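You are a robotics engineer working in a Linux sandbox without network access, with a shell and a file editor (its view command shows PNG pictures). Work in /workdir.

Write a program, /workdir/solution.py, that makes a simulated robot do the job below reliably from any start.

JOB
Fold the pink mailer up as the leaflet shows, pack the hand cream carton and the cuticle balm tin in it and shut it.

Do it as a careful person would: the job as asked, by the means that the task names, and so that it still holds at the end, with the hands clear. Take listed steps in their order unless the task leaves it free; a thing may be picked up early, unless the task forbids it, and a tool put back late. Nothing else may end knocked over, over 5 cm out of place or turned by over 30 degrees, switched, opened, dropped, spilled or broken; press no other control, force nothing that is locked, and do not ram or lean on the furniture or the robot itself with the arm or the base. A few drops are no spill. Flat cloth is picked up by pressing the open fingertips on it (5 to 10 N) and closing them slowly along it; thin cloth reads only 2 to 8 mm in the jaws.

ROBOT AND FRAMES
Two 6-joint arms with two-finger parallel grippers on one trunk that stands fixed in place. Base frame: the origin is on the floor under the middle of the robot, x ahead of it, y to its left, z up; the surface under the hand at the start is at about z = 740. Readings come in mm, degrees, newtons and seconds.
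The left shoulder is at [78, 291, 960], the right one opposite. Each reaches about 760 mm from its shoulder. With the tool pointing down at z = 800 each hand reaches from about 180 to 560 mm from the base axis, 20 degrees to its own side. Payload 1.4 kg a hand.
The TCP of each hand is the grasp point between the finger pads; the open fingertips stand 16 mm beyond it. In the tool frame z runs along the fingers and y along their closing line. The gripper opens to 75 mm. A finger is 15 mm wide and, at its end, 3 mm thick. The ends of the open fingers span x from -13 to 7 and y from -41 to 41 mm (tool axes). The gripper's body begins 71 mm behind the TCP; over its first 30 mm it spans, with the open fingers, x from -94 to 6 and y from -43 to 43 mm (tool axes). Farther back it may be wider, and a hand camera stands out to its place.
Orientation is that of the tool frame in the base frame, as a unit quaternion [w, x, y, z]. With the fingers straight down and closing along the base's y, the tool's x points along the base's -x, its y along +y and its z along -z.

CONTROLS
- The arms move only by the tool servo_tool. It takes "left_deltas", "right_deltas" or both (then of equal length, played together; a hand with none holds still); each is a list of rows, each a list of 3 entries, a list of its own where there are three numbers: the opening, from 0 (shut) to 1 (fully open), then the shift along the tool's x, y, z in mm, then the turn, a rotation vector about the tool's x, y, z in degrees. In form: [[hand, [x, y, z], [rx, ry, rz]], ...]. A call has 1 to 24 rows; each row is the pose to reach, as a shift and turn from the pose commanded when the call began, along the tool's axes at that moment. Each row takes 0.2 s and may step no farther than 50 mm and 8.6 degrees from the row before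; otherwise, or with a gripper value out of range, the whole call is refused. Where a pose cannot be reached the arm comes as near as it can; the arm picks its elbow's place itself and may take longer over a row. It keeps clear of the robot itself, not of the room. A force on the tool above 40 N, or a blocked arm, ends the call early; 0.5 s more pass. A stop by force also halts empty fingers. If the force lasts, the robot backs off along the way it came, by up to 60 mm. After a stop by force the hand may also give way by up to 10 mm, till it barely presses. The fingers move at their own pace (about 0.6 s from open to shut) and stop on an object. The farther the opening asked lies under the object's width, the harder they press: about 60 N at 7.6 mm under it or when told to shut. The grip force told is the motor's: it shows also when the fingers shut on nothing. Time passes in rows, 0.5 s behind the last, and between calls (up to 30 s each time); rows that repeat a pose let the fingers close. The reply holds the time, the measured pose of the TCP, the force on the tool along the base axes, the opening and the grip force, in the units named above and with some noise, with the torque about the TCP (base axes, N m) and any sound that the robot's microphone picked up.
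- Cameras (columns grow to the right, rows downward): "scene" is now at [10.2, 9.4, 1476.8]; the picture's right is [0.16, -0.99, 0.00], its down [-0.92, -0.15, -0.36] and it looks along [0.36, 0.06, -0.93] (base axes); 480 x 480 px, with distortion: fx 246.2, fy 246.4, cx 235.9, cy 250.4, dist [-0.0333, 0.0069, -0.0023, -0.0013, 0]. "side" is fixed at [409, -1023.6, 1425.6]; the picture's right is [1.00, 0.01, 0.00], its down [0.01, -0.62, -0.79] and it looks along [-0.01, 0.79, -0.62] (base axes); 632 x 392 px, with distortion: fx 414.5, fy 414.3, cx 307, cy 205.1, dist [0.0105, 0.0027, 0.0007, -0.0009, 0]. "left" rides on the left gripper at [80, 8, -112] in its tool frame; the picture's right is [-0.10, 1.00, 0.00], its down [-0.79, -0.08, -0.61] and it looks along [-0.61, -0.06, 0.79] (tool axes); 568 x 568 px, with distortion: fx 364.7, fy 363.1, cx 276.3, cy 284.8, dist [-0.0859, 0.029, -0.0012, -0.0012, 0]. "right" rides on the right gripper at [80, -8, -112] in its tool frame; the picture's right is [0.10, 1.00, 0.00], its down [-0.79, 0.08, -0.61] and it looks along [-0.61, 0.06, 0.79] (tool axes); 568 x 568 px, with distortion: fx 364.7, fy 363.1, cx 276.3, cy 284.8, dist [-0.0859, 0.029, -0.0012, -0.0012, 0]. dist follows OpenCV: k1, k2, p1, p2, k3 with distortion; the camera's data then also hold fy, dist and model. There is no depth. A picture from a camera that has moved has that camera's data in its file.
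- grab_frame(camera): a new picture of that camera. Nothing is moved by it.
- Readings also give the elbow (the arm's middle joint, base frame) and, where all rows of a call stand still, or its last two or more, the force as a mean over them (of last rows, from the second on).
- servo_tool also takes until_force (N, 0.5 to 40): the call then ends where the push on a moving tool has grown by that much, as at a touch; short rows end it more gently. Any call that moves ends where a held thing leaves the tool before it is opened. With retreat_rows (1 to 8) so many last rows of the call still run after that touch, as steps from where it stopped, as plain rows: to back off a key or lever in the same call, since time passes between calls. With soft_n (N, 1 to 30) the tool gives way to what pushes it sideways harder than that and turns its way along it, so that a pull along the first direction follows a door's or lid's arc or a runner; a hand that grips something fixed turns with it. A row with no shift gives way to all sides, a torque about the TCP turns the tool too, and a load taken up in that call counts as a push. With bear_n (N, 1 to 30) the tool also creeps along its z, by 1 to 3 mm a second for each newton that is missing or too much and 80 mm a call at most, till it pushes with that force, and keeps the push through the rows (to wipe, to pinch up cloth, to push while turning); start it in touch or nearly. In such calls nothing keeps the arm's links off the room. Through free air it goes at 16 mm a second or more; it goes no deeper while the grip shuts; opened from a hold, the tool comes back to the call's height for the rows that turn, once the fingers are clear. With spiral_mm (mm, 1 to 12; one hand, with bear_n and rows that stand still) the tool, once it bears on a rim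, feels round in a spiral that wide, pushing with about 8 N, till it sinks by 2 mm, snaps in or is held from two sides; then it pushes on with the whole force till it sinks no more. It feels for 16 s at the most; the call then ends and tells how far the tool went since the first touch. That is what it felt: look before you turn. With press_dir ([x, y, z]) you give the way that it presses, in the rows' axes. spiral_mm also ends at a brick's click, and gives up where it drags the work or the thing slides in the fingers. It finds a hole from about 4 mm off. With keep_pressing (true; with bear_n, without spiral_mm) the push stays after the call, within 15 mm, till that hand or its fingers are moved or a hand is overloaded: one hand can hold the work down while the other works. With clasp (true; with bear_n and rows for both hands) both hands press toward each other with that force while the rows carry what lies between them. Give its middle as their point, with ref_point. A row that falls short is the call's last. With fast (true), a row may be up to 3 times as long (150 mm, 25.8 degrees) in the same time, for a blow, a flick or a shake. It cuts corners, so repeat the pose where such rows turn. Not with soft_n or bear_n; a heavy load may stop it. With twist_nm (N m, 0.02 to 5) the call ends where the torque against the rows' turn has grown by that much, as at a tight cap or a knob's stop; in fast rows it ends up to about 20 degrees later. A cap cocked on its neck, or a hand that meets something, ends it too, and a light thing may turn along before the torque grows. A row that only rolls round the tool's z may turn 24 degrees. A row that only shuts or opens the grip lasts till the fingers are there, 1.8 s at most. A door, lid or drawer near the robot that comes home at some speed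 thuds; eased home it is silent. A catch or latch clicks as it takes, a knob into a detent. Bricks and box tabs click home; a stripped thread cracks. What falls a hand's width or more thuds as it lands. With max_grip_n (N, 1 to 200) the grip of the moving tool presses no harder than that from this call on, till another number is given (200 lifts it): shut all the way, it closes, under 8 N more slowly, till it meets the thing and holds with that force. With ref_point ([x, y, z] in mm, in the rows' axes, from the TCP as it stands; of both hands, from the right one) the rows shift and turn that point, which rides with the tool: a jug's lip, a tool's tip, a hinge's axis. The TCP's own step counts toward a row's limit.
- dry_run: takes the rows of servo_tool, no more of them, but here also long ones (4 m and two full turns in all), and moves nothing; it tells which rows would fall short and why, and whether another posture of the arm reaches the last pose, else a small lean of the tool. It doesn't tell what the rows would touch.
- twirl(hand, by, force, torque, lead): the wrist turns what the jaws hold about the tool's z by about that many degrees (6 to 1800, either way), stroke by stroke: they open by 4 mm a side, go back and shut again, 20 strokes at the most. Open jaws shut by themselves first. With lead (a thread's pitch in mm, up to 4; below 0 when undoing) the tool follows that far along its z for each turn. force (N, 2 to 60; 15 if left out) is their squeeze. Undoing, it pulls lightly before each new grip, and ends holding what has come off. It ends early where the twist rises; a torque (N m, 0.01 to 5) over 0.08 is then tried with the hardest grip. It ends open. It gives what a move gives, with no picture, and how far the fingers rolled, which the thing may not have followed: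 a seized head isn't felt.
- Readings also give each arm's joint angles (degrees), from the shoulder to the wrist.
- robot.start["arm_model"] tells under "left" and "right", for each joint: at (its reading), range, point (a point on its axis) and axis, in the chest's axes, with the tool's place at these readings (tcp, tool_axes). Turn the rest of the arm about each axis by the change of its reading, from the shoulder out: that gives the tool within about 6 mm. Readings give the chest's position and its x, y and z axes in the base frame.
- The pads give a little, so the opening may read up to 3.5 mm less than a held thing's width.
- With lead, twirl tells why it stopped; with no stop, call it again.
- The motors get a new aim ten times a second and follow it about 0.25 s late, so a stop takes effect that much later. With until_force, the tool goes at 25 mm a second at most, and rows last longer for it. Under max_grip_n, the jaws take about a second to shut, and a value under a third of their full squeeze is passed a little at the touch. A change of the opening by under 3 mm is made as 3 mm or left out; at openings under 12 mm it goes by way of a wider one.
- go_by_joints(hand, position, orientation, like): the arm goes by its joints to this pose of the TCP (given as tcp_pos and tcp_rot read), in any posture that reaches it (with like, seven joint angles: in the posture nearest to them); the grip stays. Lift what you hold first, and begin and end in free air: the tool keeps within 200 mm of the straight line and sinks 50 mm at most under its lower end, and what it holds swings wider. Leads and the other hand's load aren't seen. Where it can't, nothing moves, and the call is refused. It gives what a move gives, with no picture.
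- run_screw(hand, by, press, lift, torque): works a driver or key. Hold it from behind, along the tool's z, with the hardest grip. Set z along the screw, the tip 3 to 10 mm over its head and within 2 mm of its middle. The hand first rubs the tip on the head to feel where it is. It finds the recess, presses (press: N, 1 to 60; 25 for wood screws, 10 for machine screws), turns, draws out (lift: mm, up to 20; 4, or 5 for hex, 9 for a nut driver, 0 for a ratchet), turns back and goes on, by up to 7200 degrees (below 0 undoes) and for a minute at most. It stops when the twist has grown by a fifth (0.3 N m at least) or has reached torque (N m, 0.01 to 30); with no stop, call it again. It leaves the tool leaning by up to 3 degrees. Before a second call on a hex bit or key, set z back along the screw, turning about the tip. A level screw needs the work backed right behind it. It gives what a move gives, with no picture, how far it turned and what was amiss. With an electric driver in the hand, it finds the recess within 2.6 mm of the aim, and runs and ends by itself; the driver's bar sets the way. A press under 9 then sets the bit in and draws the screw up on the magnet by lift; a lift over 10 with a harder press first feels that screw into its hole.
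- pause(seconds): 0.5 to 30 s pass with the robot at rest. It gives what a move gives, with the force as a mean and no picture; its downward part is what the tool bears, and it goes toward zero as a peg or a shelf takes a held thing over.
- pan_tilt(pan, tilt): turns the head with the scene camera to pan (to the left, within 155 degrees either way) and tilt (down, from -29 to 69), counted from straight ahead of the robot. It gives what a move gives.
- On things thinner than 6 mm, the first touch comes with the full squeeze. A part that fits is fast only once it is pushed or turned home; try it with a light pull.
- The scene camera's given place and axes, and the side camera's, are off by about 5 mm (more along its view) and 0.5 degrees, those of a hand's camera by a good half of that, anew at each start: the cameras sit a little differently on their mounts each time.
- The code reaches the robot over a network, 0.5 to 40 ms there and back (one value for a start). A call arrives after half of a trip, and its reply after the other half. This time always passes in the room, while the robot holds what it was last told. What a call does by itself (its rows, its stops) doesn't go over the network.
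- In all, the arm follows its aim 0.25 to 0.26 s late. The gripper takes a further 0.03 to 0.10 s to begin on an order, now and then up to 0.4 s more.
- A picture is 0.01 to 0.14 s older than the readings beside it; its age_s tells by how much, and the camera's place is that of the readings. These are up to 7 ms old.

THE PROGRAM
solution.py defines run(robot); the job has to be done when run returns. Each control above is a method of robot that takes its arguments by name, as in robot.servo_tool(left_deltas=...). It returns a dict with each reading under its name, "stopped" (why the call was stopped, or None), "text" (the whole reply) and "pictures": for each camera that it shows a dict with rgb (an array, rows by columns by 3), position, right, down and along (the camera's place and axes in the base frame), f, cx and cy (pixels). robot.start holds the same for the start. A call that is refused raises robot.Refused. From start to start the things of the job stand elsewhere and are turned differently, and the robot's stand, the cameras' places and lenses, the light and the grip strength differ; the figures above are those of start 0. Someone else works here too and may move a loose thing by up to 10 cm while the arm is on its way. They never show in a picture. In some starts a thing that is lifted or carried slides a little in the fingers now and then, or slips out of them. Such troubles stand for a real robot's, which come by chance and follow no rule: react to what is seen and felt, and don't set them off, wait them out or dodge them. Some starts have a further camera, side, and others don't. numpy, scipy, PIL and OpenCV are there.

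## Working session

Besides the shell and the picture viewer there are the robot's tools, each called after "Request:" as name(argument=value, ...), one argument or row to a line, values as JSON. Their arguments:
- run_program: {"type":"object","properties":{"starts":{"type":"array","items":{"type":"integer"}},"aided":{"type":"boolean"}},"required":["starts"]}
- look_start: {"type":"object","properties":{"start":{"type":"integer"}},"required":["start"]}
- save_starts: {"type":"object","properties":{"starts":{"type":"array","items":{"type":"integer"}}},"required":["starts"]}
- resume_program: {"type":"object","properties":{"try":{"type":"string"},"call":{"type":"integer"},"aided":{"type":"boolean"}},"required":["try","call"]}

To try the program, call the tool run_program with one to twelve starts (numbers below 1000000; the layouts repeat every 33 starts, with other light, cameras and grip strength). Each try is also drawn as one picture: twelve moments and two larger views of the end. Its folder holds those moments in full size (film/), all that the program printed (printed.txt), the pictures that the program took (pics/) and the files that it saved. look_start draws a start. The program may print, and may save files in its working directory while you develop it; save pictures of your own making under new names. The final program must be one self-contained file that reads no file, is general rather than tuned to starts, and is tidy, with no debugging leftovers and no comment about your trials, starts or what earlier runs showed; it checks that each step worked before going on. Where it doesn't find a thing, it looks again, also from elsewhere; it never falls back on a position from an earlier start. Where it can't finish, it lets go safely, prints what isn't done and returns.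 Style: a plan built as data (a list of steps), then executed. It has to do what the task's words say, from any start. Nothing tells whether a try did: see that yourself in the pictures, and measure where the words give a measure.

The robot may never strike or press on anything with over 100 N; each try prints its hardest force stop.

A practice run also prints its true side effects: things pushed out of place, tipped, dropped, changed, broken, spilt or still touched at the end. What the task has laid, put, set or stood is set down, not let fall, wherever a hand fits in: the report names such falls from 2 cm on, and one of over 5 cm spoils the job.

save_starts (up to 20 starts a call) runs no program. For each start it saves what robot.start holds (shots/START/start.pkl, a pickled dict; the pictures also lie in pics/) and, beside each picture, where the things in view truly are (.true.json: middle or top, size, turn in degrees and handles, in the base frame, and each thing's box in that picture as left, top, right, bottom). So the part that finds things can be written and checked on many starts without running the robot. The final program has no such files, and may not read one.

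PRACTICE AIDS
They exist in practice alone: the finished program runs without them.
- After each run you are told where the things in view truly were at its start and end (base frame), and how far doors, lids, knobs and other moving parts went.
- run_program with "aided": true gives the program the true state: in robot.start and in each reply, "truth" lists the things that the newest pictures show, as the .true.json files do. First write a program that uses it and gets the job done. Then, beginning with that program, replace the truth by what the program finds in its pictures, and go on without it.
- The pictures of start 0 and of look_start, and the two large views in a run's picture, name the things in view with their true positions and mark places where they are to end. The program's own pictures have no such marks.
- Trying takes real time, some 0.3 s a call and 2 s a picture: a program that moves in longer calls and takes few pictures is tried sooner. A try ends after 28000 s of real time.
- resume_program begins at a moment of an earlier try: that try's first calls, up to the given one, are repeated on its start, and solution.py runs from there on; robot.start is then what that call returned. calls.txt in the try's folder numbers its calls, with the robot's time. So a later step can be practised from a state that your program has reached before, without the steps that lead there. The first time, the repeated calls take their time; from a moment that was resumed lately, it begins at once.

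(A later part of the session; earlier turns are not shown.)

View /workdir/runs/099_start60/film.png

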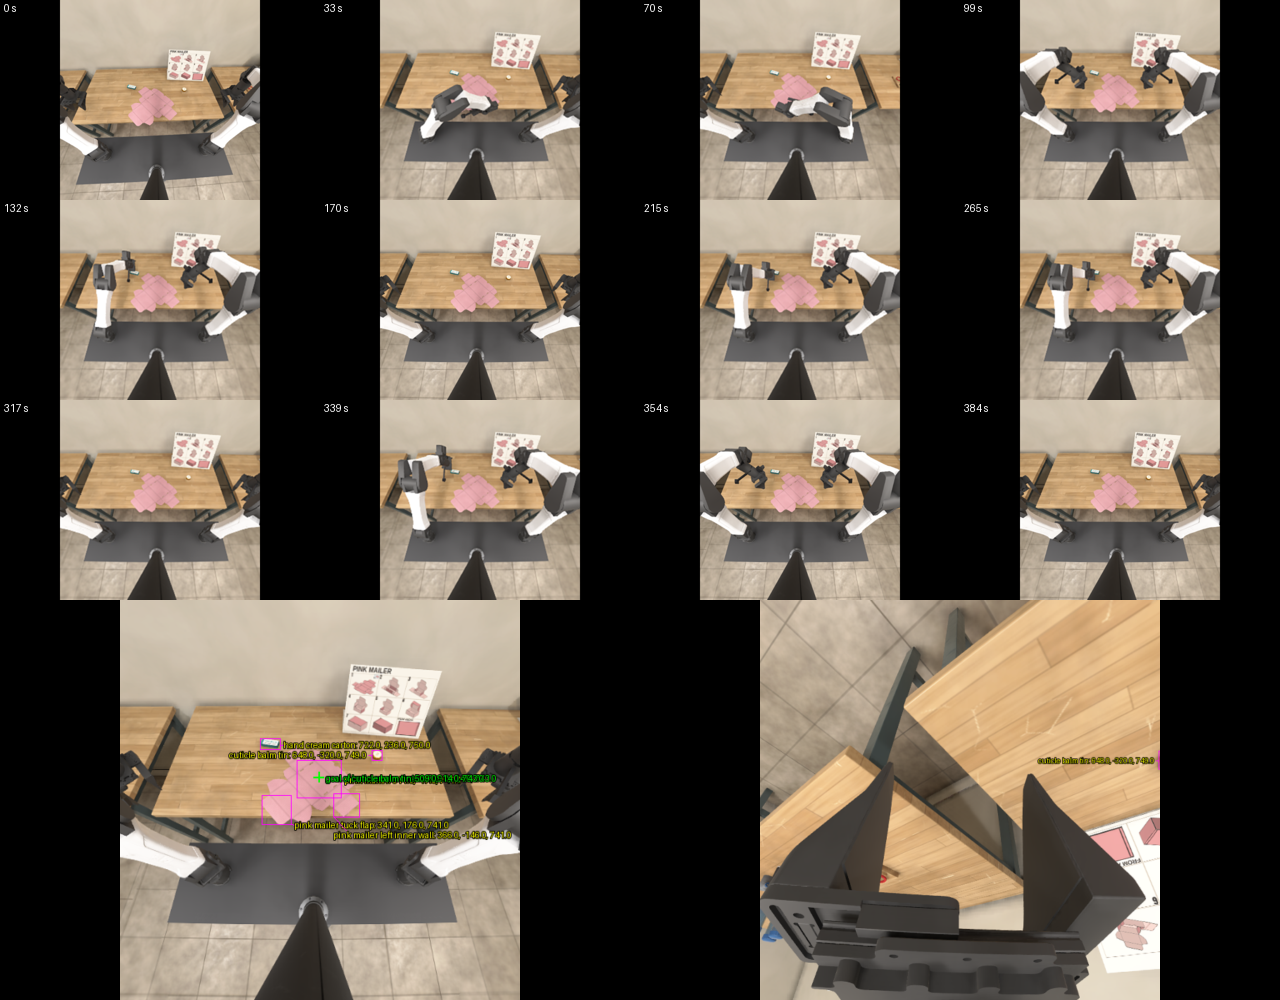

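```bash
cd /workdir && cat src/j_pack.py src/y_plan.py
```

```text
# ============================================================================================================== packing

def tilted(direction, tilt):
    """The tool with its jaws across that direction and its tip leading along it."""
    return tool_axes(heading(direction) * sin(tilt) - UP * cos(tilt), -heading(direction))


def can_stand(arm, point, tool):
    """Whether the hand can come down on that point, and go up from it."""
    postures = (arm.solve(point + z * UP + out * arm.outward(point), tool) for z, out in product((0, 45), (-5, 3)))
    return clear_of_plate(point, tool, 18) and all(q is not None and q[3] < 85 and abs(q[5]) < 112 for q in postures)


def hand_for(pose):
    return 'left' if pose[1] > 0 else 'right'


Grasp = namedtuple('Grasp', 'direction tilt short')     # short is how far before the thing's middle it is taken
Load = namedtuple('Load', 'hand thing tip tool')        # what a hand carries, and the pose in which it took it


def grasps(job, thing, tilts, shorts=(0,)):
    """The ways in which the nearer hand can take the thing."""
    pose = job.things[thing.name]
    arm, point = job.bot.arm[hand_for(pose)], frame_at(pose).origin
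    outward = bearing(arm.outward(point))
    directions = (pose[2], pose[2] + 180) if thing is CARTON else outward + np.array([0, -45, 45, -90, 90])
    directions = sorted(directions, key=lambda direction: abs(wrap(direction - outward)))
    return (Grasp(direction, tilt, short) for short, tilt, direction in product(shorts, tilts, directions)
            if can_stand(arm, point - short * heading(direction), tilted(direction, tilt)))


def from_work(job, points):
    """How far points lie from the way that the mailer's middle has yet to go."""
    way = np.r_[np.linspace(job.box.point(*MIDDLE)[:2], [job.depth, 0], 12), [[job.depth + 105, 0]]]
    return np.linalg.norm(np.asarray(points)[..., None, :2] - way, axis=-1).min(-1)


def in_box(job, thing):
    if thing.name not in job.things or not side_locked(job, 'left'):
        return False
    u, v, _ = job.box.local(frame_at(job.things[thing.name]).origin)
    return abs(u) < SIDE_WALL and abs(v) < WALL


def packed(job, thing):
    return thing.name in job.packed


def ready(job, thing):
    """Whether the thing is in the box, or lies out of the way where it can be taken as the box needs it."""
    return packed(job, thing) or in_box(job, thing) or (
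        thing.name in job.things and from_work(job, job.things[thing.name]) > 325
        and any(grasps(job, thing, [PACK_TILT])))


def look_into_box(job, hand, thing):
    """The thing's pose on the box's floor, and how well the hand's camera sees it there from above."""
    box, k = job.box, SIDE[hand]
    job.bot.move({hand: [job.bot.via(hand, box.point(k * 10, -45, 135), box.tool([0, .15, -1], [k, 0, 0]), 75)]})
    return search_thing(job.refine(hand), job.bench, thing, job.state[:3], 75, CARD)


def look_at(job, hand, thing, pose):
    """The thing's pose on the bench near this one, and how well the hand's camera sees it there from above."""
    arm, point = job.bot.arm[hand], np.r_[max(pose[0], 215), pose[1], TABLE]
    for roll, lean in product((0, 45, -45, 90, -90), (0, -15)):
        tool = arm.eased(point + 100 * UP, arm.radial(point, lean) @ turn(UP, roll))
        if all(arm.solve(point - far * tool[:, 2] - 8 * arm.outward(point), tool) is not None for far in (90, 130)):
            break
    job.bot.move({hand: [job.bot.via(hand, point - 110 * tool[:, 2], tool, 75)]})
    return search_thing(job.view(hand), job.bench, thing, pose, 120)


def sight_thing(job, hand, thing):
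    """Take the thing's pose from close by."""
    inside, pose = in_box(job, thing), job.things.pop(thing.name)
    seen, score = look_into_box(job, hand, thing) if inside else look_at(job, hand, thing, pose)
    if score < .4:
        raise Trouble(f'the {thing.name} is not where it was seen')
    job.things[thing.name] = seen
    if length(seen[:2] - pose[:2]) > 22:
        raise Trouble(f'the {thing.name} lies elsewhere than it was seen')
    return seen


def seek_thing(job, thing):
    """Look for the thing with the scene camera, then in the box, then all over the bench with the hands' cameras."""
    def sightings():
        job.park()
        yield search_bench(job.view('scene'), job.bench, thing)
        if side_locked(job, 'left'):
            yield look_into_box(job, 'left', thing)
        for hand in HANDS:
            for y, roll in product((480, 260), (0, 85, -85)):
                point = np.array([350, -SIDE[hand] * y, TABLE + 270])
                tool = job.bot.arm[hand].radial(point, 0) @ turn(UP, roll)
                job.bot.move({hand: [job.bot.via(hand, point, tool, 75)]})
                yield search_bench(job.view(hand), job.bench, thing)
            job.park([hand])

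    pose = next((pose for pose, score in sightings() if score > .45), None)
    if pose is None:
        raise Trouble(f'the {thing.name} is not in sight')
    job.things[thing.name] = pose


def pick(job, thing, direction, tilt, short):
    """Feel for the ground beside the thing and take it by its sides; gives the hand and its height in the grip."""
    bot, hand = job.bot, hand_for(job.things[thing.name])
    pose = sight_thing(job, hand, thing)
    if thing is CARTON:
        direction += wrap(2 * (pose[2] - direction)) / 2
    point, tool = frame_at(pose).origin - short * heading(direction), tilted(direction, tilt)
    bot.move({hand: [bot.via(hand, point + 115 * UP - 45 * heading(direction), tool, min(75, thing.width + 26)),
                     bot.via(hand, point + 78 * UP, tool)]})
    for z in (32, 16):
        bot.move({hand: [Way(point + z * UP, tool, rows=2)]})
        bot.settle(hand)
    bot.move({hand: [Way(point + 2 * UP, push=-2.5 * UP, rows=10), Way()]})
    touch = bot.tip(hand)[0][2] - TABLE
    bot.move({hand: [Way(point + (touch + 3) * UP, push=NO_PUSH), Way(width=0, rows=6)]}, grip=25)
    if not 15 < bot.opening(hand) < thing.width + 4:
        raise Trouble(f'the grip missed the {thing.name}')
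    del job.things[thing.name]
    bot.carrying = Load(hand, thing, *bot.aim[hand])
    return hand, bot.tip(hand)[0][2] - TABLE - touch + 4


def set_down(bot, point, spare):
    """Lower the load till it stands, with the fingertips at that point, and let it go."""
    hand, thing = bot.carrying[:2]
    bot.move({hand: [Way(point + 12 * UP)]}, step=20)
    bot.settle(hand)
    bot.move({hand: [Way(point, push=-2 * UP, rows=3), Way()]})
    bot.carrying = None
    bot.move({hand: [Way(width=thing.width + spare, push=NO_PUSH, rows=3), Way(point + 32 * UP)]}, step=25)


def put_back(bot):
    """Set the load down where it was taken."""
    hand, _, tip, tool = bot.carrying
    here = bot.tip(hand)[0]
    high = np.r_[here[:2], max(here[2], TABLE + 90)]
    bot.move({hand: [Way(high, push=NO_PUSH), Way(tip + 85 * UP, tool, free=True)]}, step=20)
    set_down(bot, tip, 8)


def waiting_place(job, thing, tilt):
    """A bare spot out of the way, and a direction, in which the thing can be set down and taken again."""
    hand = hand_for(job.things[thing.name])
    arm, points = job.bot.arm[hand], map_points()[::5, ::5].reshape(-1, 3)
    others = [pose[:2] for name, pose in job.things.items() if name != thing.name] + [np.zeros(2)]
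    points = points[(job.bench.room(points) > 65) & (job.bench.gap(points) > 130) & (from_work(job, points) > 360)
                    & (np.linalg.norm(points[:, None, :2] - others, axis=2).min(1) > 140)]
    for point in sorted(points, key=lambda p: length(p[:2] - [390, -SIDE[hand] * 400]))[:30]:
        for direction in bearing(arm.outward(point)) + np.array([0, -45, 45, -90, 90]):
            if all(can_stand(arm, point, tilted(direction, t)) for t in (tilt, PACK_TILT)):
                return point, direction
    raise Trouble(f'there is no place for the {thing.name}')


def reaching(arm, point):
    """The tool, tilted as the arm needs to bring the fingertips to a point far off or close to the robot."""
    tools = [tilted(bearing(arm.outward(point)), tilt) for tilt in (35, 45, 50, 55, 10, -20)]
    tools += [tilted(0, tilt) @ turn(UP, roll) for tilt in (-25, -35, -45) for roll in (0, 90, -90, 60, -60)]
    for tool in tools:
        if clear_of_plate(point, tool, 8) and all(
                arm.solve(point + z * UP + out * arm.outward(point), tool) is not None for z, out in ((0, 5), (30, 0))):
            return tool
    raise Trouble(f'{point.round()} is out of reach')


def slide_thing(job, thing):
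    """Draw a thing that lies close to the robot, or far off, to where the arm can take it, under the fingertips."""
    bot, hand = job.bot, hand_for(job.things[thing.name])
    arm, lying = bot.arm[hand], frame_at(sight_thing(job, hand, thing))
    way = heading(0) if lying.origin[0] < 280 else -arm.outward(lying.origin)
    inner = np.abs(thing.outline).max(0) - 14
    spot = lying.point(*np.clip(50 * (way @ lying.axes)[:2], -inner, inner), thing.height + 4)
    spot[0] = max(spot[0], 178)
    tool, end = reaching(arm, spot), spot + 60 * way
    bot.move({hand: [bot.via(hand, spot + 60 * UP + 25 * way, tool, 0), Way(spot + 27 * UP, tool, rows=4)]})
    del job.things[thing.name]
    bot.settle(hand)
    bot.move({hand: press(spot, tool, 5)[1:] + [Way(end, arm.eased(end, tool), push=3 * way - 5 * UP)]}, step=15)
    bot.move({hand: rise(bot, hand, 60)})


def turn_carton(job, thing):
    """Push one end of a carton that lies crosswise, so that it turns to point at the arm."""
    bot, hand = job.bot, hand_for(job.things[thing.name])
    arm, point = bot.arm[hand], frame_at(job.things[thing.name]).origin
    outward, tool = bearing(arm.outward(point)), reaching(arm, point + 48 * arm.outward(point) + 11 * UP)
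    pose = sight_thing(job, hand, thing)
    askew = wrap(2 * (pose[2] - outward)) / 2
    pivot, last = frame_at(pose).origin - 40 * heading(outward + askew), askew - np.sign(askew) * 38
    path = [pivot + turn(UP, outward + angle) @ [72, np.sign(askew) * gap, 11]
            for angle, gap in ((askew, 45), (askew, 21), ((askew + last) / 2, 21), (last, 21), (last, 35))]
    bot.move({hand: [bot.via(hand, path[0] + 60 * UP, tool, 0), Way(path[0] + 30 * UP, tool), Way(path[0] + 4 * UP)]})
    del job.things[thing.name]
    bot.settle(hand)
    bot.move({hand: [Way(p) for p in path[1:]]
              + [Way(path[-1] + 40 * UP), bot.via(hand, point + 130 * UP, tool)]}, step=12)


def put_aside(job, thing):
    """Move the thing out of the mailer's way, to where it can be taken later."""
    if thing.name not in job.things:
        return seek_thing(job, thing)
    grasp = next(grasps(job, thing, (20, 35, 5, 45, -10, -25, 50), (0, 28) if thing is CARTON else (0,)), None)
    if grasp is None:
        pose = job.things[thing.name]
        reach = job.bot.arm[hand_for(pose)].reach(frame_at(pose).origin)
        (turn_carton if thing is CARTON and 260 < reach < 630 else slide_thing)(job, thing)
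        return seek_thing(job, thing)
    point, direction = waiting_place(job, thing, grasp.tilt)
    hand, z = pick(job, thing, *grasp)
    bot, tool, tip = job.bot, tilted(direction, grasp.tilt), point - grasp.short * heading(direction) + z * UP
    bot.move({hand: [Way(bot.aim[hand][0] + 15 * UP), Way(tip + 15 * UP, tool, free=True)]}, step=20)
    set_down(bot, tip, 20)
    pose, score = look_at(job, hand, thing, np.r_[point[:2], direction])
    if score > .4:
        job.things[thing.name] = pose


def pack(job, thing):
    """Take the thing over the wall and set it on the box's floor, clear of where the wings and the tuck flap go."""
    bot, box, along, inside = job.bot, job.box, job.state[2] + 90, in_box(job, thing)
    hand, z = pick(job, thing, *(Grasp(along, PACK_TILT, 0) if inside else next(grasps(job, thing, [PACK_TILT]))))
    tip, tool = bot.aim[hand][0], tilted(along, PACK_TILT)
    if inside:
        bot.move({hand: [Way(tip + 12 * UP), Way(box.point(thing.u, 2, z + 15), tool)]}, step=15)
    else:
        bot.move({hand: [Way(tip + 35 * UP), Way(box.point(SIDE[hand] * 175, -60, z + 90), tool, free=True),
                         Way(box.point(thing.u, -60, z + 90))]})
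        job.refine(hand)
        box = job.box
        bot.move({hand: [Way(box.point(thing.u, -30, z + 82)), Way(box.point(thing.u, 1, z + 75), rows=3)]})
        bot.settle(hand)
    set_down(bot, box.point(thing.u, 3, z + CARD), 8)
    bot.move({hand: [Way(box.point(thing.u, -5, 80)), Way(box.point(thing.u, -50, 120))]}, step=25)
    pose, score = look_into_box(job, hand, thing)
    if score > .4:
        u, v, _ = np.transpose([job.box.local(frame_at(pose).point(*corner, 0)) for corner in thing.outline])
        if np.abs(u).max() < 78 and v.min() > -50 and v.max() < 60:
            job.packed.add(thing.name)
        else:
            job.things[thing.name] = pose


# ================================================================================================================= plan

# A step is tried till it is done, at most `tries` times; before each try, the steps that it needs are seen to.
Step = namedtuple('Step', 'name action argument done tries needs', defaults=((),))
LIFTED, EAR_IN, PACK_TILT = 23, 70, 35


def at_least(least):
    return lambda job: all(job.angle(name) >= angle for name, angle in least.items())


def walls_upright(job):
    """Whether the long walls stand square, or nearly so once they have been pushed."""
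    return min(job.angle('front'), job.angle('back')) > 84 - 8 * job.tries['set the walls upright']


def lies_sideways(job):
    """Whether the blank is in its place for the long walls, or near it once it has been dragged several times."""
    return off_pose(job, sideways_pose(job)) < np.interp(job.tries['lay the blank sideways'], [3, 8], [1, 1.6])


def faces_robot(job):
    """Whether the box is in its place for the sides and the lid; once those are begun, it may be farther off."""
    return off_pose(job, facing_pose(job)) < (1.5 if job.angle('left inner') > 8 else 1)


def build_plan():
    things = (CARTON, TIN)
    aside = tuple(f'put the {thing.name} aside' for thing in things)
    sideways, facing = (*aside, 'lay the blank sideways'), (*aside, 'turn the box to face the robot')
    return [
        Step('find the blank and calibrate', Job.calibrate, (), lambda job: job.bench is not None, 3),
        *(Step(f'put the {thing.name} aside', put_aside, (thing,), partial(ready, thing=thing), 12)
          for thing in things),
        Step('lay the blank sideways', drag_blank, (), lies_sideways, 10, aside),
        Step('lift the front wall', lift_front, (), at_least({'front': LIFTED}), 6, sideways),
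        Step('lift the tuck flap', lift_tuck, (), at_least({'tuck': LIFTED}), 6, aside),
        Step('raise the back wall', raise_back, (), at_least({'back': 33}), 4, aside),
        Step('fold the front and the back wall up', fold_walls, (), at_least({'front': 72, 'back': 72}), 4, aside),
        Step('turn the box to face the robot', place_box, (), faces_robot, 10, aside),
        *(Step(f'lift the {hand} side', lift_side, (hand,), at_least({f'{hand} inner': LIFTED}), 6, facing)
          for hand in HANDS),
        *(Step(f'fold the {hand} ears in', fold_ears, (hand,),
               at_least({f'{hand} front ear': EAR_IN, f'{hand} back ear': EAR_IN}), 4, facing) for hand in HANDS),
        Step('set the walls upright', nudge_walls, ('left',), walls_upright, 3, facing),
        *(Step(f'raise the {hand} side', raise_side, (hand,), at_least({f'{hand} outer': 35}), 4, facing)
          for hand in HANDS),
        *(Step(f'roll the {hand} side in', roll_side, (hand,), partial(side_locked, hand=hand), 4,
               (*facing, f'fold the {hand} ears in', f'raise the {hand} side')) for hand in HANDS),
        *(Step(f'pack the {thing.name}', pack, (thing,), partial(packed, thing=thing), 6, facing) for thing in things),
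        *(Step(f'fold the {hand} wing', fold_wing, (hand,), at_least({f'{hand} wing': 86}), 4, facing)
          for hand in HANDS),
        Step('fold the tuck flap', fold_tuck, ('left',), at_least({'tuck': 56}), 4, facing),
        Step('bend the lid forwards', bend_lid, ('left',), at_least({'lid': 28}), 5, facing),
        Step('shut the lid', shut_lid, ('left',), shut, 4, (*facing, 'fold the tuck flap', 'bend the lid forwards')),
    ]


PLAN = build_plan()


def back_off(job):
    """Let go and draw the hands back out of the work."""
    bot = job.bot
    if bot.carrying and bot.opening(bot.carrying.hand) > 15:
        with suppress(Trouble):
            put_back(bot)
    bot.carrying = None
    for hand in sorted(HANDS, key=lambda hand: -bot.tip(hand)[0][2]):
        tip, tool = bot.tip(hand)
        width = min(75, bot.opening(hand) + 20) if bot.opening(hand) > 1.5 or tip[2] > TABLE + 90 else 0
        ways = [Way(tip, tool, width, NO_PUSH, 3), Way(tip - 50 * tool[:, 2]),
                bot.via(hand, tip - 50 * tool[:, 2] + 80 * UP, tool)]
        for way in ways if tip[2] < TABLE + 185 or bot.opening(hand) < 70 else []:
            with suppress(Trouble):
                bot.move({hand: [way]}, step=20)


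def attempt(job, step):
    job.tries[step.name] += 1
    try:
        step.action(job, *step.argument)
    except Trouble as trouble:
        print(f'{step.name}: {trouble}')
        back_off(job)
    if job.bench is not None:
        try:
            job.look()
        except Trouble as trouble:
            print(f'after "{step.name}": {trouble}')
            back_off(job)
            job.look_again()


def achieve(job, step):
    while not step.done(job):
        if job.tries[step.name] >= step.tries:
            raise Trouble(f'could not {step.name}')
        for need in (other for other in PLAN if other.name in step.needs):
            achieve(job, need)
        attempt(job, step)


def run(robot):
    job, undone = Job(robot), list(PLAN)
    try:
        while undone:
            achieve(job, undone[0])
            undone.pop(0)
    except Exception as trouble:
        print(f'Stopped: {trouble}. Not done: {"; ".join(step.name for step in undone)}.')
        back_off(job)
    with suppress(Trouble):
        job.park()
```

```bash
cd /workdir && sed -n 1,60p runs/099_start60/log.txt | cut -c1-220; sed -n 70,92p runs/099_start60/calls.txt | cut -c1-260; cat src/b_arms.py
```

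```text
0 STEP find the blank and calibrate t=0
65   thing carton [705 231  72] 0.74 err [ -1. -11. 180.]
65   thing lm tin [ 641 -326    0] 0.67 err [-7. -6. 41.]
65 offset [-2.7 -7.1 -1.2]
65 blank [508.3 -24.1  40.8] edge 300.0 lead right carton [705 231  72] true [ 708.7  230.8 -109.2] lm tin [ 641 -326    0] true [ 638.9 -329.9  -42.2]
71   look 0.8s  [508.3 -24.1  40.8] err[-0.6 -0.3  0. ] 
71 STEP put the hand cream carton aside t=101
73   thing carton [704 232  71] 0.94 err [ -4.7   1.2 180.2]
82   thing carton [707 231  74] 0.73 err [ -3.7   1.3 181.2]
88   look 0.7s  [508.3 -24.1  40.8] err[-0.6 -0.1  0. ] 
88 STEP put the hand cream carton aside t=126
90   thing carton [707 231  72] 0.94 err [ -3.7   1.3 179.2]
99   thing carton [708 230  74] 0.74 err [ -3.6   1.3 181.2]
105   look 0.8s  [508.3 -24.1  40.8] err[-0.6 -0.8 -0. ] 
105 STEP put the hand cream carton aside t=151
107   thing carton [706 230  71] 0.93 err [ -5.6   1.3 178.2]
116   thing carton [710 229  74] 0.72 err [ -3.6   0.3 181.2]
122   look 0.8s  [508.3 -24.1  40.8] err[-0.5 -0.4 -0. ] 
122 STEP put the hand cream carton aside t=177
124   thing carton [710 229  72] 0.93 err [ -3.6   0.3 179.2]
133   thing carton [708 229  74] 0.73 err [ -3.6   1.3 180.2]
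139   look 0.7s  [508.3 -24.1  40.8] err[-0.6 -0.3 -0. ] 
139 STEP put the hand cream carton aside t=202
141   thing carton [707 229  72] 0.93 err [ -4.6   1.3 178.2]
149   thing carton [710 229  74] 0.73 err [ -3.6   1.3 179.2]
155   look 0.7s  [508.3 -24.1  40.8] err[-0.5  0.1 -0. ] 
155 STEP put the hand cream carton aside t=227
157   thing carton [709 229  74] 0.93 err [ -4.6   1.3 179.2]
166   thing carton [711 228  74] 0.73 err [ -4.6   1.4 180.2]
172   look 0.7s  [508.3 -24.1  40.8] err[-0.3 -0.5  0. ] 
172 STEP put the hand cream carton aside t=252
174   thing carton [709 228  73] 0.93 err [ -6.6   1.4 179.2]
183   thing carton [714 227  77] 0.72 err [ -3.6   0.4 181.2]
189   look 0.8s  [508.3 -24.1  40.8] err[-0.6 -0.5 -0. ] 
189 STEP put the hand cream carton aside t=278
191   thing carton [713 228  75] 0.93 err [ -4.6   1.4 179.2]
196   thing carton [715 227  77] 0.71 err [ -3.6   0.4 181.2]
202   look 0.7s  [508.3 -24.1  40.8] err[-0.7 -0.4 -0. ] 
202 STEP put the hand cream carton aside t=300
204   thing carton [714 227  75] 0.93 err [ -4.6   0.4 179.2]
210   thing carton [718 227  78] 0.71 err [ -3.6   1.5 180.2]
216   look 0.8s  [508.3 -24.1  40.8] err[-0.4 -0.8 -0.1] 
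216 STEP put the hand cream carton aside t=323
218   thing carton [716 227  77] 0.93 err [ -5.6   1.5 179.2]
221   !! ['stopped in row 15 (left hand): the force on the tool passed its limit at 40 N (the readings are from after the stop); the commanded pose is now the measured one'] slide_thing:12 F 3 1
223 PRINT put the hand cream carton aside: stopped in row 15 (left hand): the force on the tool passed its limit at 40 N (the readings are from after the stop); the commanded pose is now the measured one
232   look 0.8s  [508.3 -24.1  40.8] err[-0.6 -0.2 -0. ] 
232 STEP put the hand cream carton aside t=344
234   thing carton [719 226  78] 0.71 err [ -3.6   0.5 180.2]
240   look 0.8s  [508.3 -24.1  40.8] err[-0.7 -0.3 -0. ] 
240 STEP put the hand cream carton aside t=355
242   thing carton [718 226  78] 0.93 err [ -4.6   0.5 180.2]
248   !! ['stopped in row 15 (left hand): the force on the tool passed its limit at 40 N (the readings are from after the stop); the commanded pose is now the measured one'] slide_thing:12 F 3 1
250 PRINT put the hand cream carton aside: stopped in row 15 (left hand): the force on the tool passed its limit at 40 N (the readings are from after the stop); the commanded pose is now the measured one
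259   look 0.9s  [508.3 -24.1  40.8] err[-0.7 -0.  -0. ] 
259 PRINT Stopped: could not put the hand cream carton aside. Not done: put the hand cream carton aside; put the cuticle balm tin aside; lay the blank sideways; lift the front wall; lift the tuck flap; raise the back wal
260 END
70 99.9 s go_by_joints
71 100.6 s go_by_joints
72 105.2 s servo_tool
73 105.2 s grab_frame
74 107.1 s servo_tool
75 107.8 s servo_tool
76 108.6 s servo_tool
77 109.3 s servo_tool
78 110.1 s servo_tool
79 113.9 s servo_tool
80 115.2 s servo_tool
81 119.8 s servo_tool
82 119.8 s grab_frame
83 124.5 s servo_tool
84 124.6 s grab_frame
85 124.6 s grab_frame
86 124.6 s grab_frame
87 125.4 s go_by_joints
88 126.1 s go_by_joints
89 130.6 s servo_tool
90 130.6 s grab_frame
91 132.5 s servo_tool
92 133.2 s servo_tool


# ================================================================================================================= arms

HANDS = ('left', 'right')
OTHER = {'left': 'right', 'right': 'left'}
SIDE = {'left': -1, 'right': 1}                     # the sign of u on a hand's side, with the lid away from the robot
JOINTS = [0, 1, 3, 4, 5, 6]                         # of the seven readings, those that move
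TIP = np.array([0, 0, 16.0])                        # from the TCP to the fingertips
STIFFNESS = np.array([80, 80, 80, 10, 10, 10.0])    # N m per radian
FRICTION = np.array([.24, .8, .5, .35, .42, .42])   # how far a joint trails its command
TRAIL = FRICTION + [.12, 0, 0, 0, 0, 0]             # the same, with the play of the first joint
BIAS = np.array([0, 0, -.1, 0, 0, 0])
LEVER = 300.0                                       # turns of a camera are counted in mm at this distance

# What calibration finds: joint offsets, sag per N m, play, base shift, base tilt, camera shift, camera turn.
CAL_MEAN = np.r_[np.zeros(6), 0, .04, .06, .27, .27, 0, .12, .05, .05, .22, .15, .05, 0, 0, 0, 0, -.5, 0, np.zeros(6)]
CAL_SIGMA = np.r_[.8, .6, .6, 1.5, 1.5, 1.5, 1e-3, .03, .05, .15, .15, 1e-3, .07, .05, .05, .15, .15, .15,
                  1.5, 1.5, 1.5, .3, .7, .05, 3.5, 2.5, 4, .3, .3, .3]

# Points round the hand, from the fingertips in the tool's axes: camera, rails and wrist.
HAND_HULL = np.array([[80 + x, y, z - 128] for x in (-20, 20) for y in (-20, 20) for z in (-20, 20)]
                     + [[x, y, z] for x in (-94, 6) for y in (-50, 50) for z in (-80, -110)]
                     + [[x, y, -210] for x in (-84, -4) for y in (-40, 40)] + [[0, 0, 0]], float)
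WRIST = np.array([-44, 0, -160.0])
SMALL_LEANS = np.radians(sorted(product((0, -4, 4), range(-12, 13, 2), [0]), key=lambda v: 3 * abs(v[0]) + abs(v[1])))


def clear_of_plate(tip, tool, margin=0):
    """Whether the hand keeps off the plate that the arms stand on."""
    hull = tip + HAND_HULL @ tool.T
    return not ((hull[:, 0] < 168 + margin) & (hull[:, 2] < 852 + margin)).any()


def read_pose(readings, hand):
    w, x, y, z = readings[hand + '_tcp_rot']
    return np.array(readings[hand + '_tcp_pos']), Rotation.from_quat([x, y, z, w]).as_matrix()


def read_camera(picture):
    return np.array(picture['position']), nearest_rotation(np.c_[picture['right'], picture['down'], picture['along']])


class Arm:
    """One arm's kinematics: as its motors read them, and as they truly are."""

    def __init__(self, start, hand):
        model, chest, axes = start['arm_model'][hand], np.array(start['chest position']), np.array(start['chest axes'])
        self.at, self.range = np.array(model['at'])[JOINTS], np.array(model['range'])[JOINTS]
        self.points = np.array(model['point'])[JOINTS] @ axes + chest
        self.axes = np.array([unit(a) for a in np.array(model['axis'])[JOINTS]]) @ axes
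        self.tcp, self.tool = model['tcp'] @ axes + chest, nearest_rotation((model['tool_axes'] @ axes).T)
        self.foot = self.points[0] * [1, 1, 0]
        self.cal = CAL_MEAN.copy()

    def chain(self, q):
        """The TCP, the tool's axes, and each joint's point and axis."""
        rot, shift, points, axes = np.eye(3), np.zeros(3), [], []
        for point, axis, angle in zip(self.points, self.axes, q - self.at):
            points.append(rot @ point + shift)
            axes.append(rot @ axis)
            rot = rot @ turn(axis, angle)
            shift = points[-1] - rot @ point
        return rot @ self.tcp + shift, rot @ self.tool, np.array(points), np.array(axes)

    def pose(self, q):
        return self.chain(q)[:2]

    def clip(self, q, margin=.5):
        return np.clip(q, self.range[:, 0] + margin, self.range[:, 1] - margin)

    def inverse(self, tcp, tool, q, margin=0):
        for _ in range(40):
            p, rot, points, axes = self.chain(q)
            error = np.r_[tcp - p, 150 * to_rotvec(tool @ rot.T)]
            if length(error) < .05:
                break
            jac = np.r_[np.cross(axes, p - points).T, 150 * axes.T]
            step = np.degrees(np.linalg.solve(jac.T @ jac + 30 * np.eye(6), jac.T @ error))
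            q = self.clip(q + step * min(1, 25 / np.abs(step).max()), margin)
        return q, length(error)

    def gravity(self, q):
        """The torque of the arm's own weight on each joint."""
        p, rot, points, axes = self.chain(q)
        centres = np.array([points[1:3].mean(0), points[2:4].mean(0), points[4], points[5], p + rot @ [-40, 0, -90]])
        masses, torque = np.array([1.3, 1.0, .45, .4, .7]), np.zeros(6)
        for j in range(1, 6):
            moment = masses[j - 1:] @ (centres[j - 1:] - points[j])
            torque[j] = 9.81e-3 * (moment[0] * axes[j, 1] - moment[1] * axes[j, 0])
        return torque

    def true_chain(self, q, lag=0):
        """As chain, with offsets, sag and play; lag tells on which side of its play the first joint rests."""
        load, cal = self.gravity(q), self.cal
        play = np.r_[-lag, np.tanh(load[1:] / .1)]
        p, rot, points, axes = self.chain(q + cal[:6] + cal[6:12] * load + cal[12:18] * play)
        tilt, base = from_rotvec(np.radians(cal[21:24])), self.points[0]
        shift = base + cal[18:21] - tilt @ base
        return tilt @ p + shift, tilt @ rot, points @ tilt.T + shift, axes @ tilt.T, load, play

    def solve(self, tip, tool, q=None):
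        """The readings at which the fingertips truly have this pose, with the elbow bent and the hand clear of the
        robot; None if there are none."""
        if q is None:
            q = np.array([-bearing(tip - self.foot), 45, 75, 45, 90, 0.0])
        tcp = tip - tool @ TIP
        q, error = self.inverse(tcp, tool, q)
        for _ in range(2):
            (p, rot), (true_p, true_rot) = self.pose(q), self.true_chain(q)[:2]
            q, error = self.inverse(tcp + p - true_p, tool @ true_rot.T @ rot, q, 1.5)
        from_shoulder = np.linalg.norm(tip + HAND_HULL @ tool.T - self.chain(q)[2][1], axis=1).min()
        return q if error < 1 and q[2] > 30 and from_shoulder > 80 and clear_of_plate(tip, tool) else None

    def nearly(self, tip, tool, q=None):
        """As solve, but the tool leans a little if it has to; best about its closing line, so that both tips stay."""
        solutions = (self.solve(tip, tool @ from_rotvec(lean), q) for lean in SMALL_LEANS)
        return next((found for found in solutions if found is not None), None)

    def between(self, first, last, t):
        """A posture on the way from one to another, raised where the joints alone would let the hand dip."""
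        q = first + (last - first) * t
        p, tool = self.pose(q)
        dip = (1 - t) * self.pose(first)[0][2] + t * self.pose(last)[0][2] - p[2]
        return self.inverse(p + dip * UP, tool, q, 1.5)[0] if dip > 1 else q

    def give(self, q, push):
        """How far the soft joints give way under a force and torque at the fingertips."""
        p, rot, points, axes = self.chain(q)
        return np.degrees(np.c_[np.cross(axes, p + rot @ TIP - points) / 1000, axes] @ push / STIFFNESS)

    def camera(self, q, lag, mount):
        """The true place of the hand's camera, and how it changes with the calibration."""
        p, rot, points, axes, load, play = self.true_chain(q, lag)
        at = p + rot @ (mount[0] + self.cal[24:27])
        look = rot @ from_rotvec(np.radians(self.cal[27:30])) @ mount[1]
        degree, zero = np.pi / 180, np.zeros((3, 3))
        joints = np.r_[np.cross(axes, at - points).T, LEVER * axes.T] * degree
        tilt = np.r_[-skew(at - self.points[0]), LEVER * np.eye(3)] * degree
        return (at, look), np.c_[joints, joints * load, joints * play, np.r_[np.eye(3), zero], tilt,
                                 np.r_[rot, zero], np.r_[zero, LEVER * degree * rot]]

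    def reach(self, p):
        return length((p - self.foot)[:2])

    def outward(self, p):
        return unit((p - self.foot) * [1, 1, 0])

    def radial(self, p, lean=None):
        """The tool at p with its camera towards the arm's foot and its tip leaning outwards."""
        lean = max(-10, (self.reach(p) - 375) / 5) if lean is None else lean
        return tool_axes(self.outward(p) * sin(lean) - UP * cos(lean), -self.outward(p))

    def eased(self, p, tool):
        """The tool, leaned outwards as far as the wrist and the elbow need at p."""
        possible = []
        for lean in range(0, 70, 3):
            leaned = turn(np.cross(self.outward(p), UP), lean) @ tool
            q = self.solve(p, leaned)
            if q is not None and q[3] < 82 and q[2] > 38:
                return leaned
            possible += [leaned] * (q is not None)
        return possible[0] if possible else tool
```

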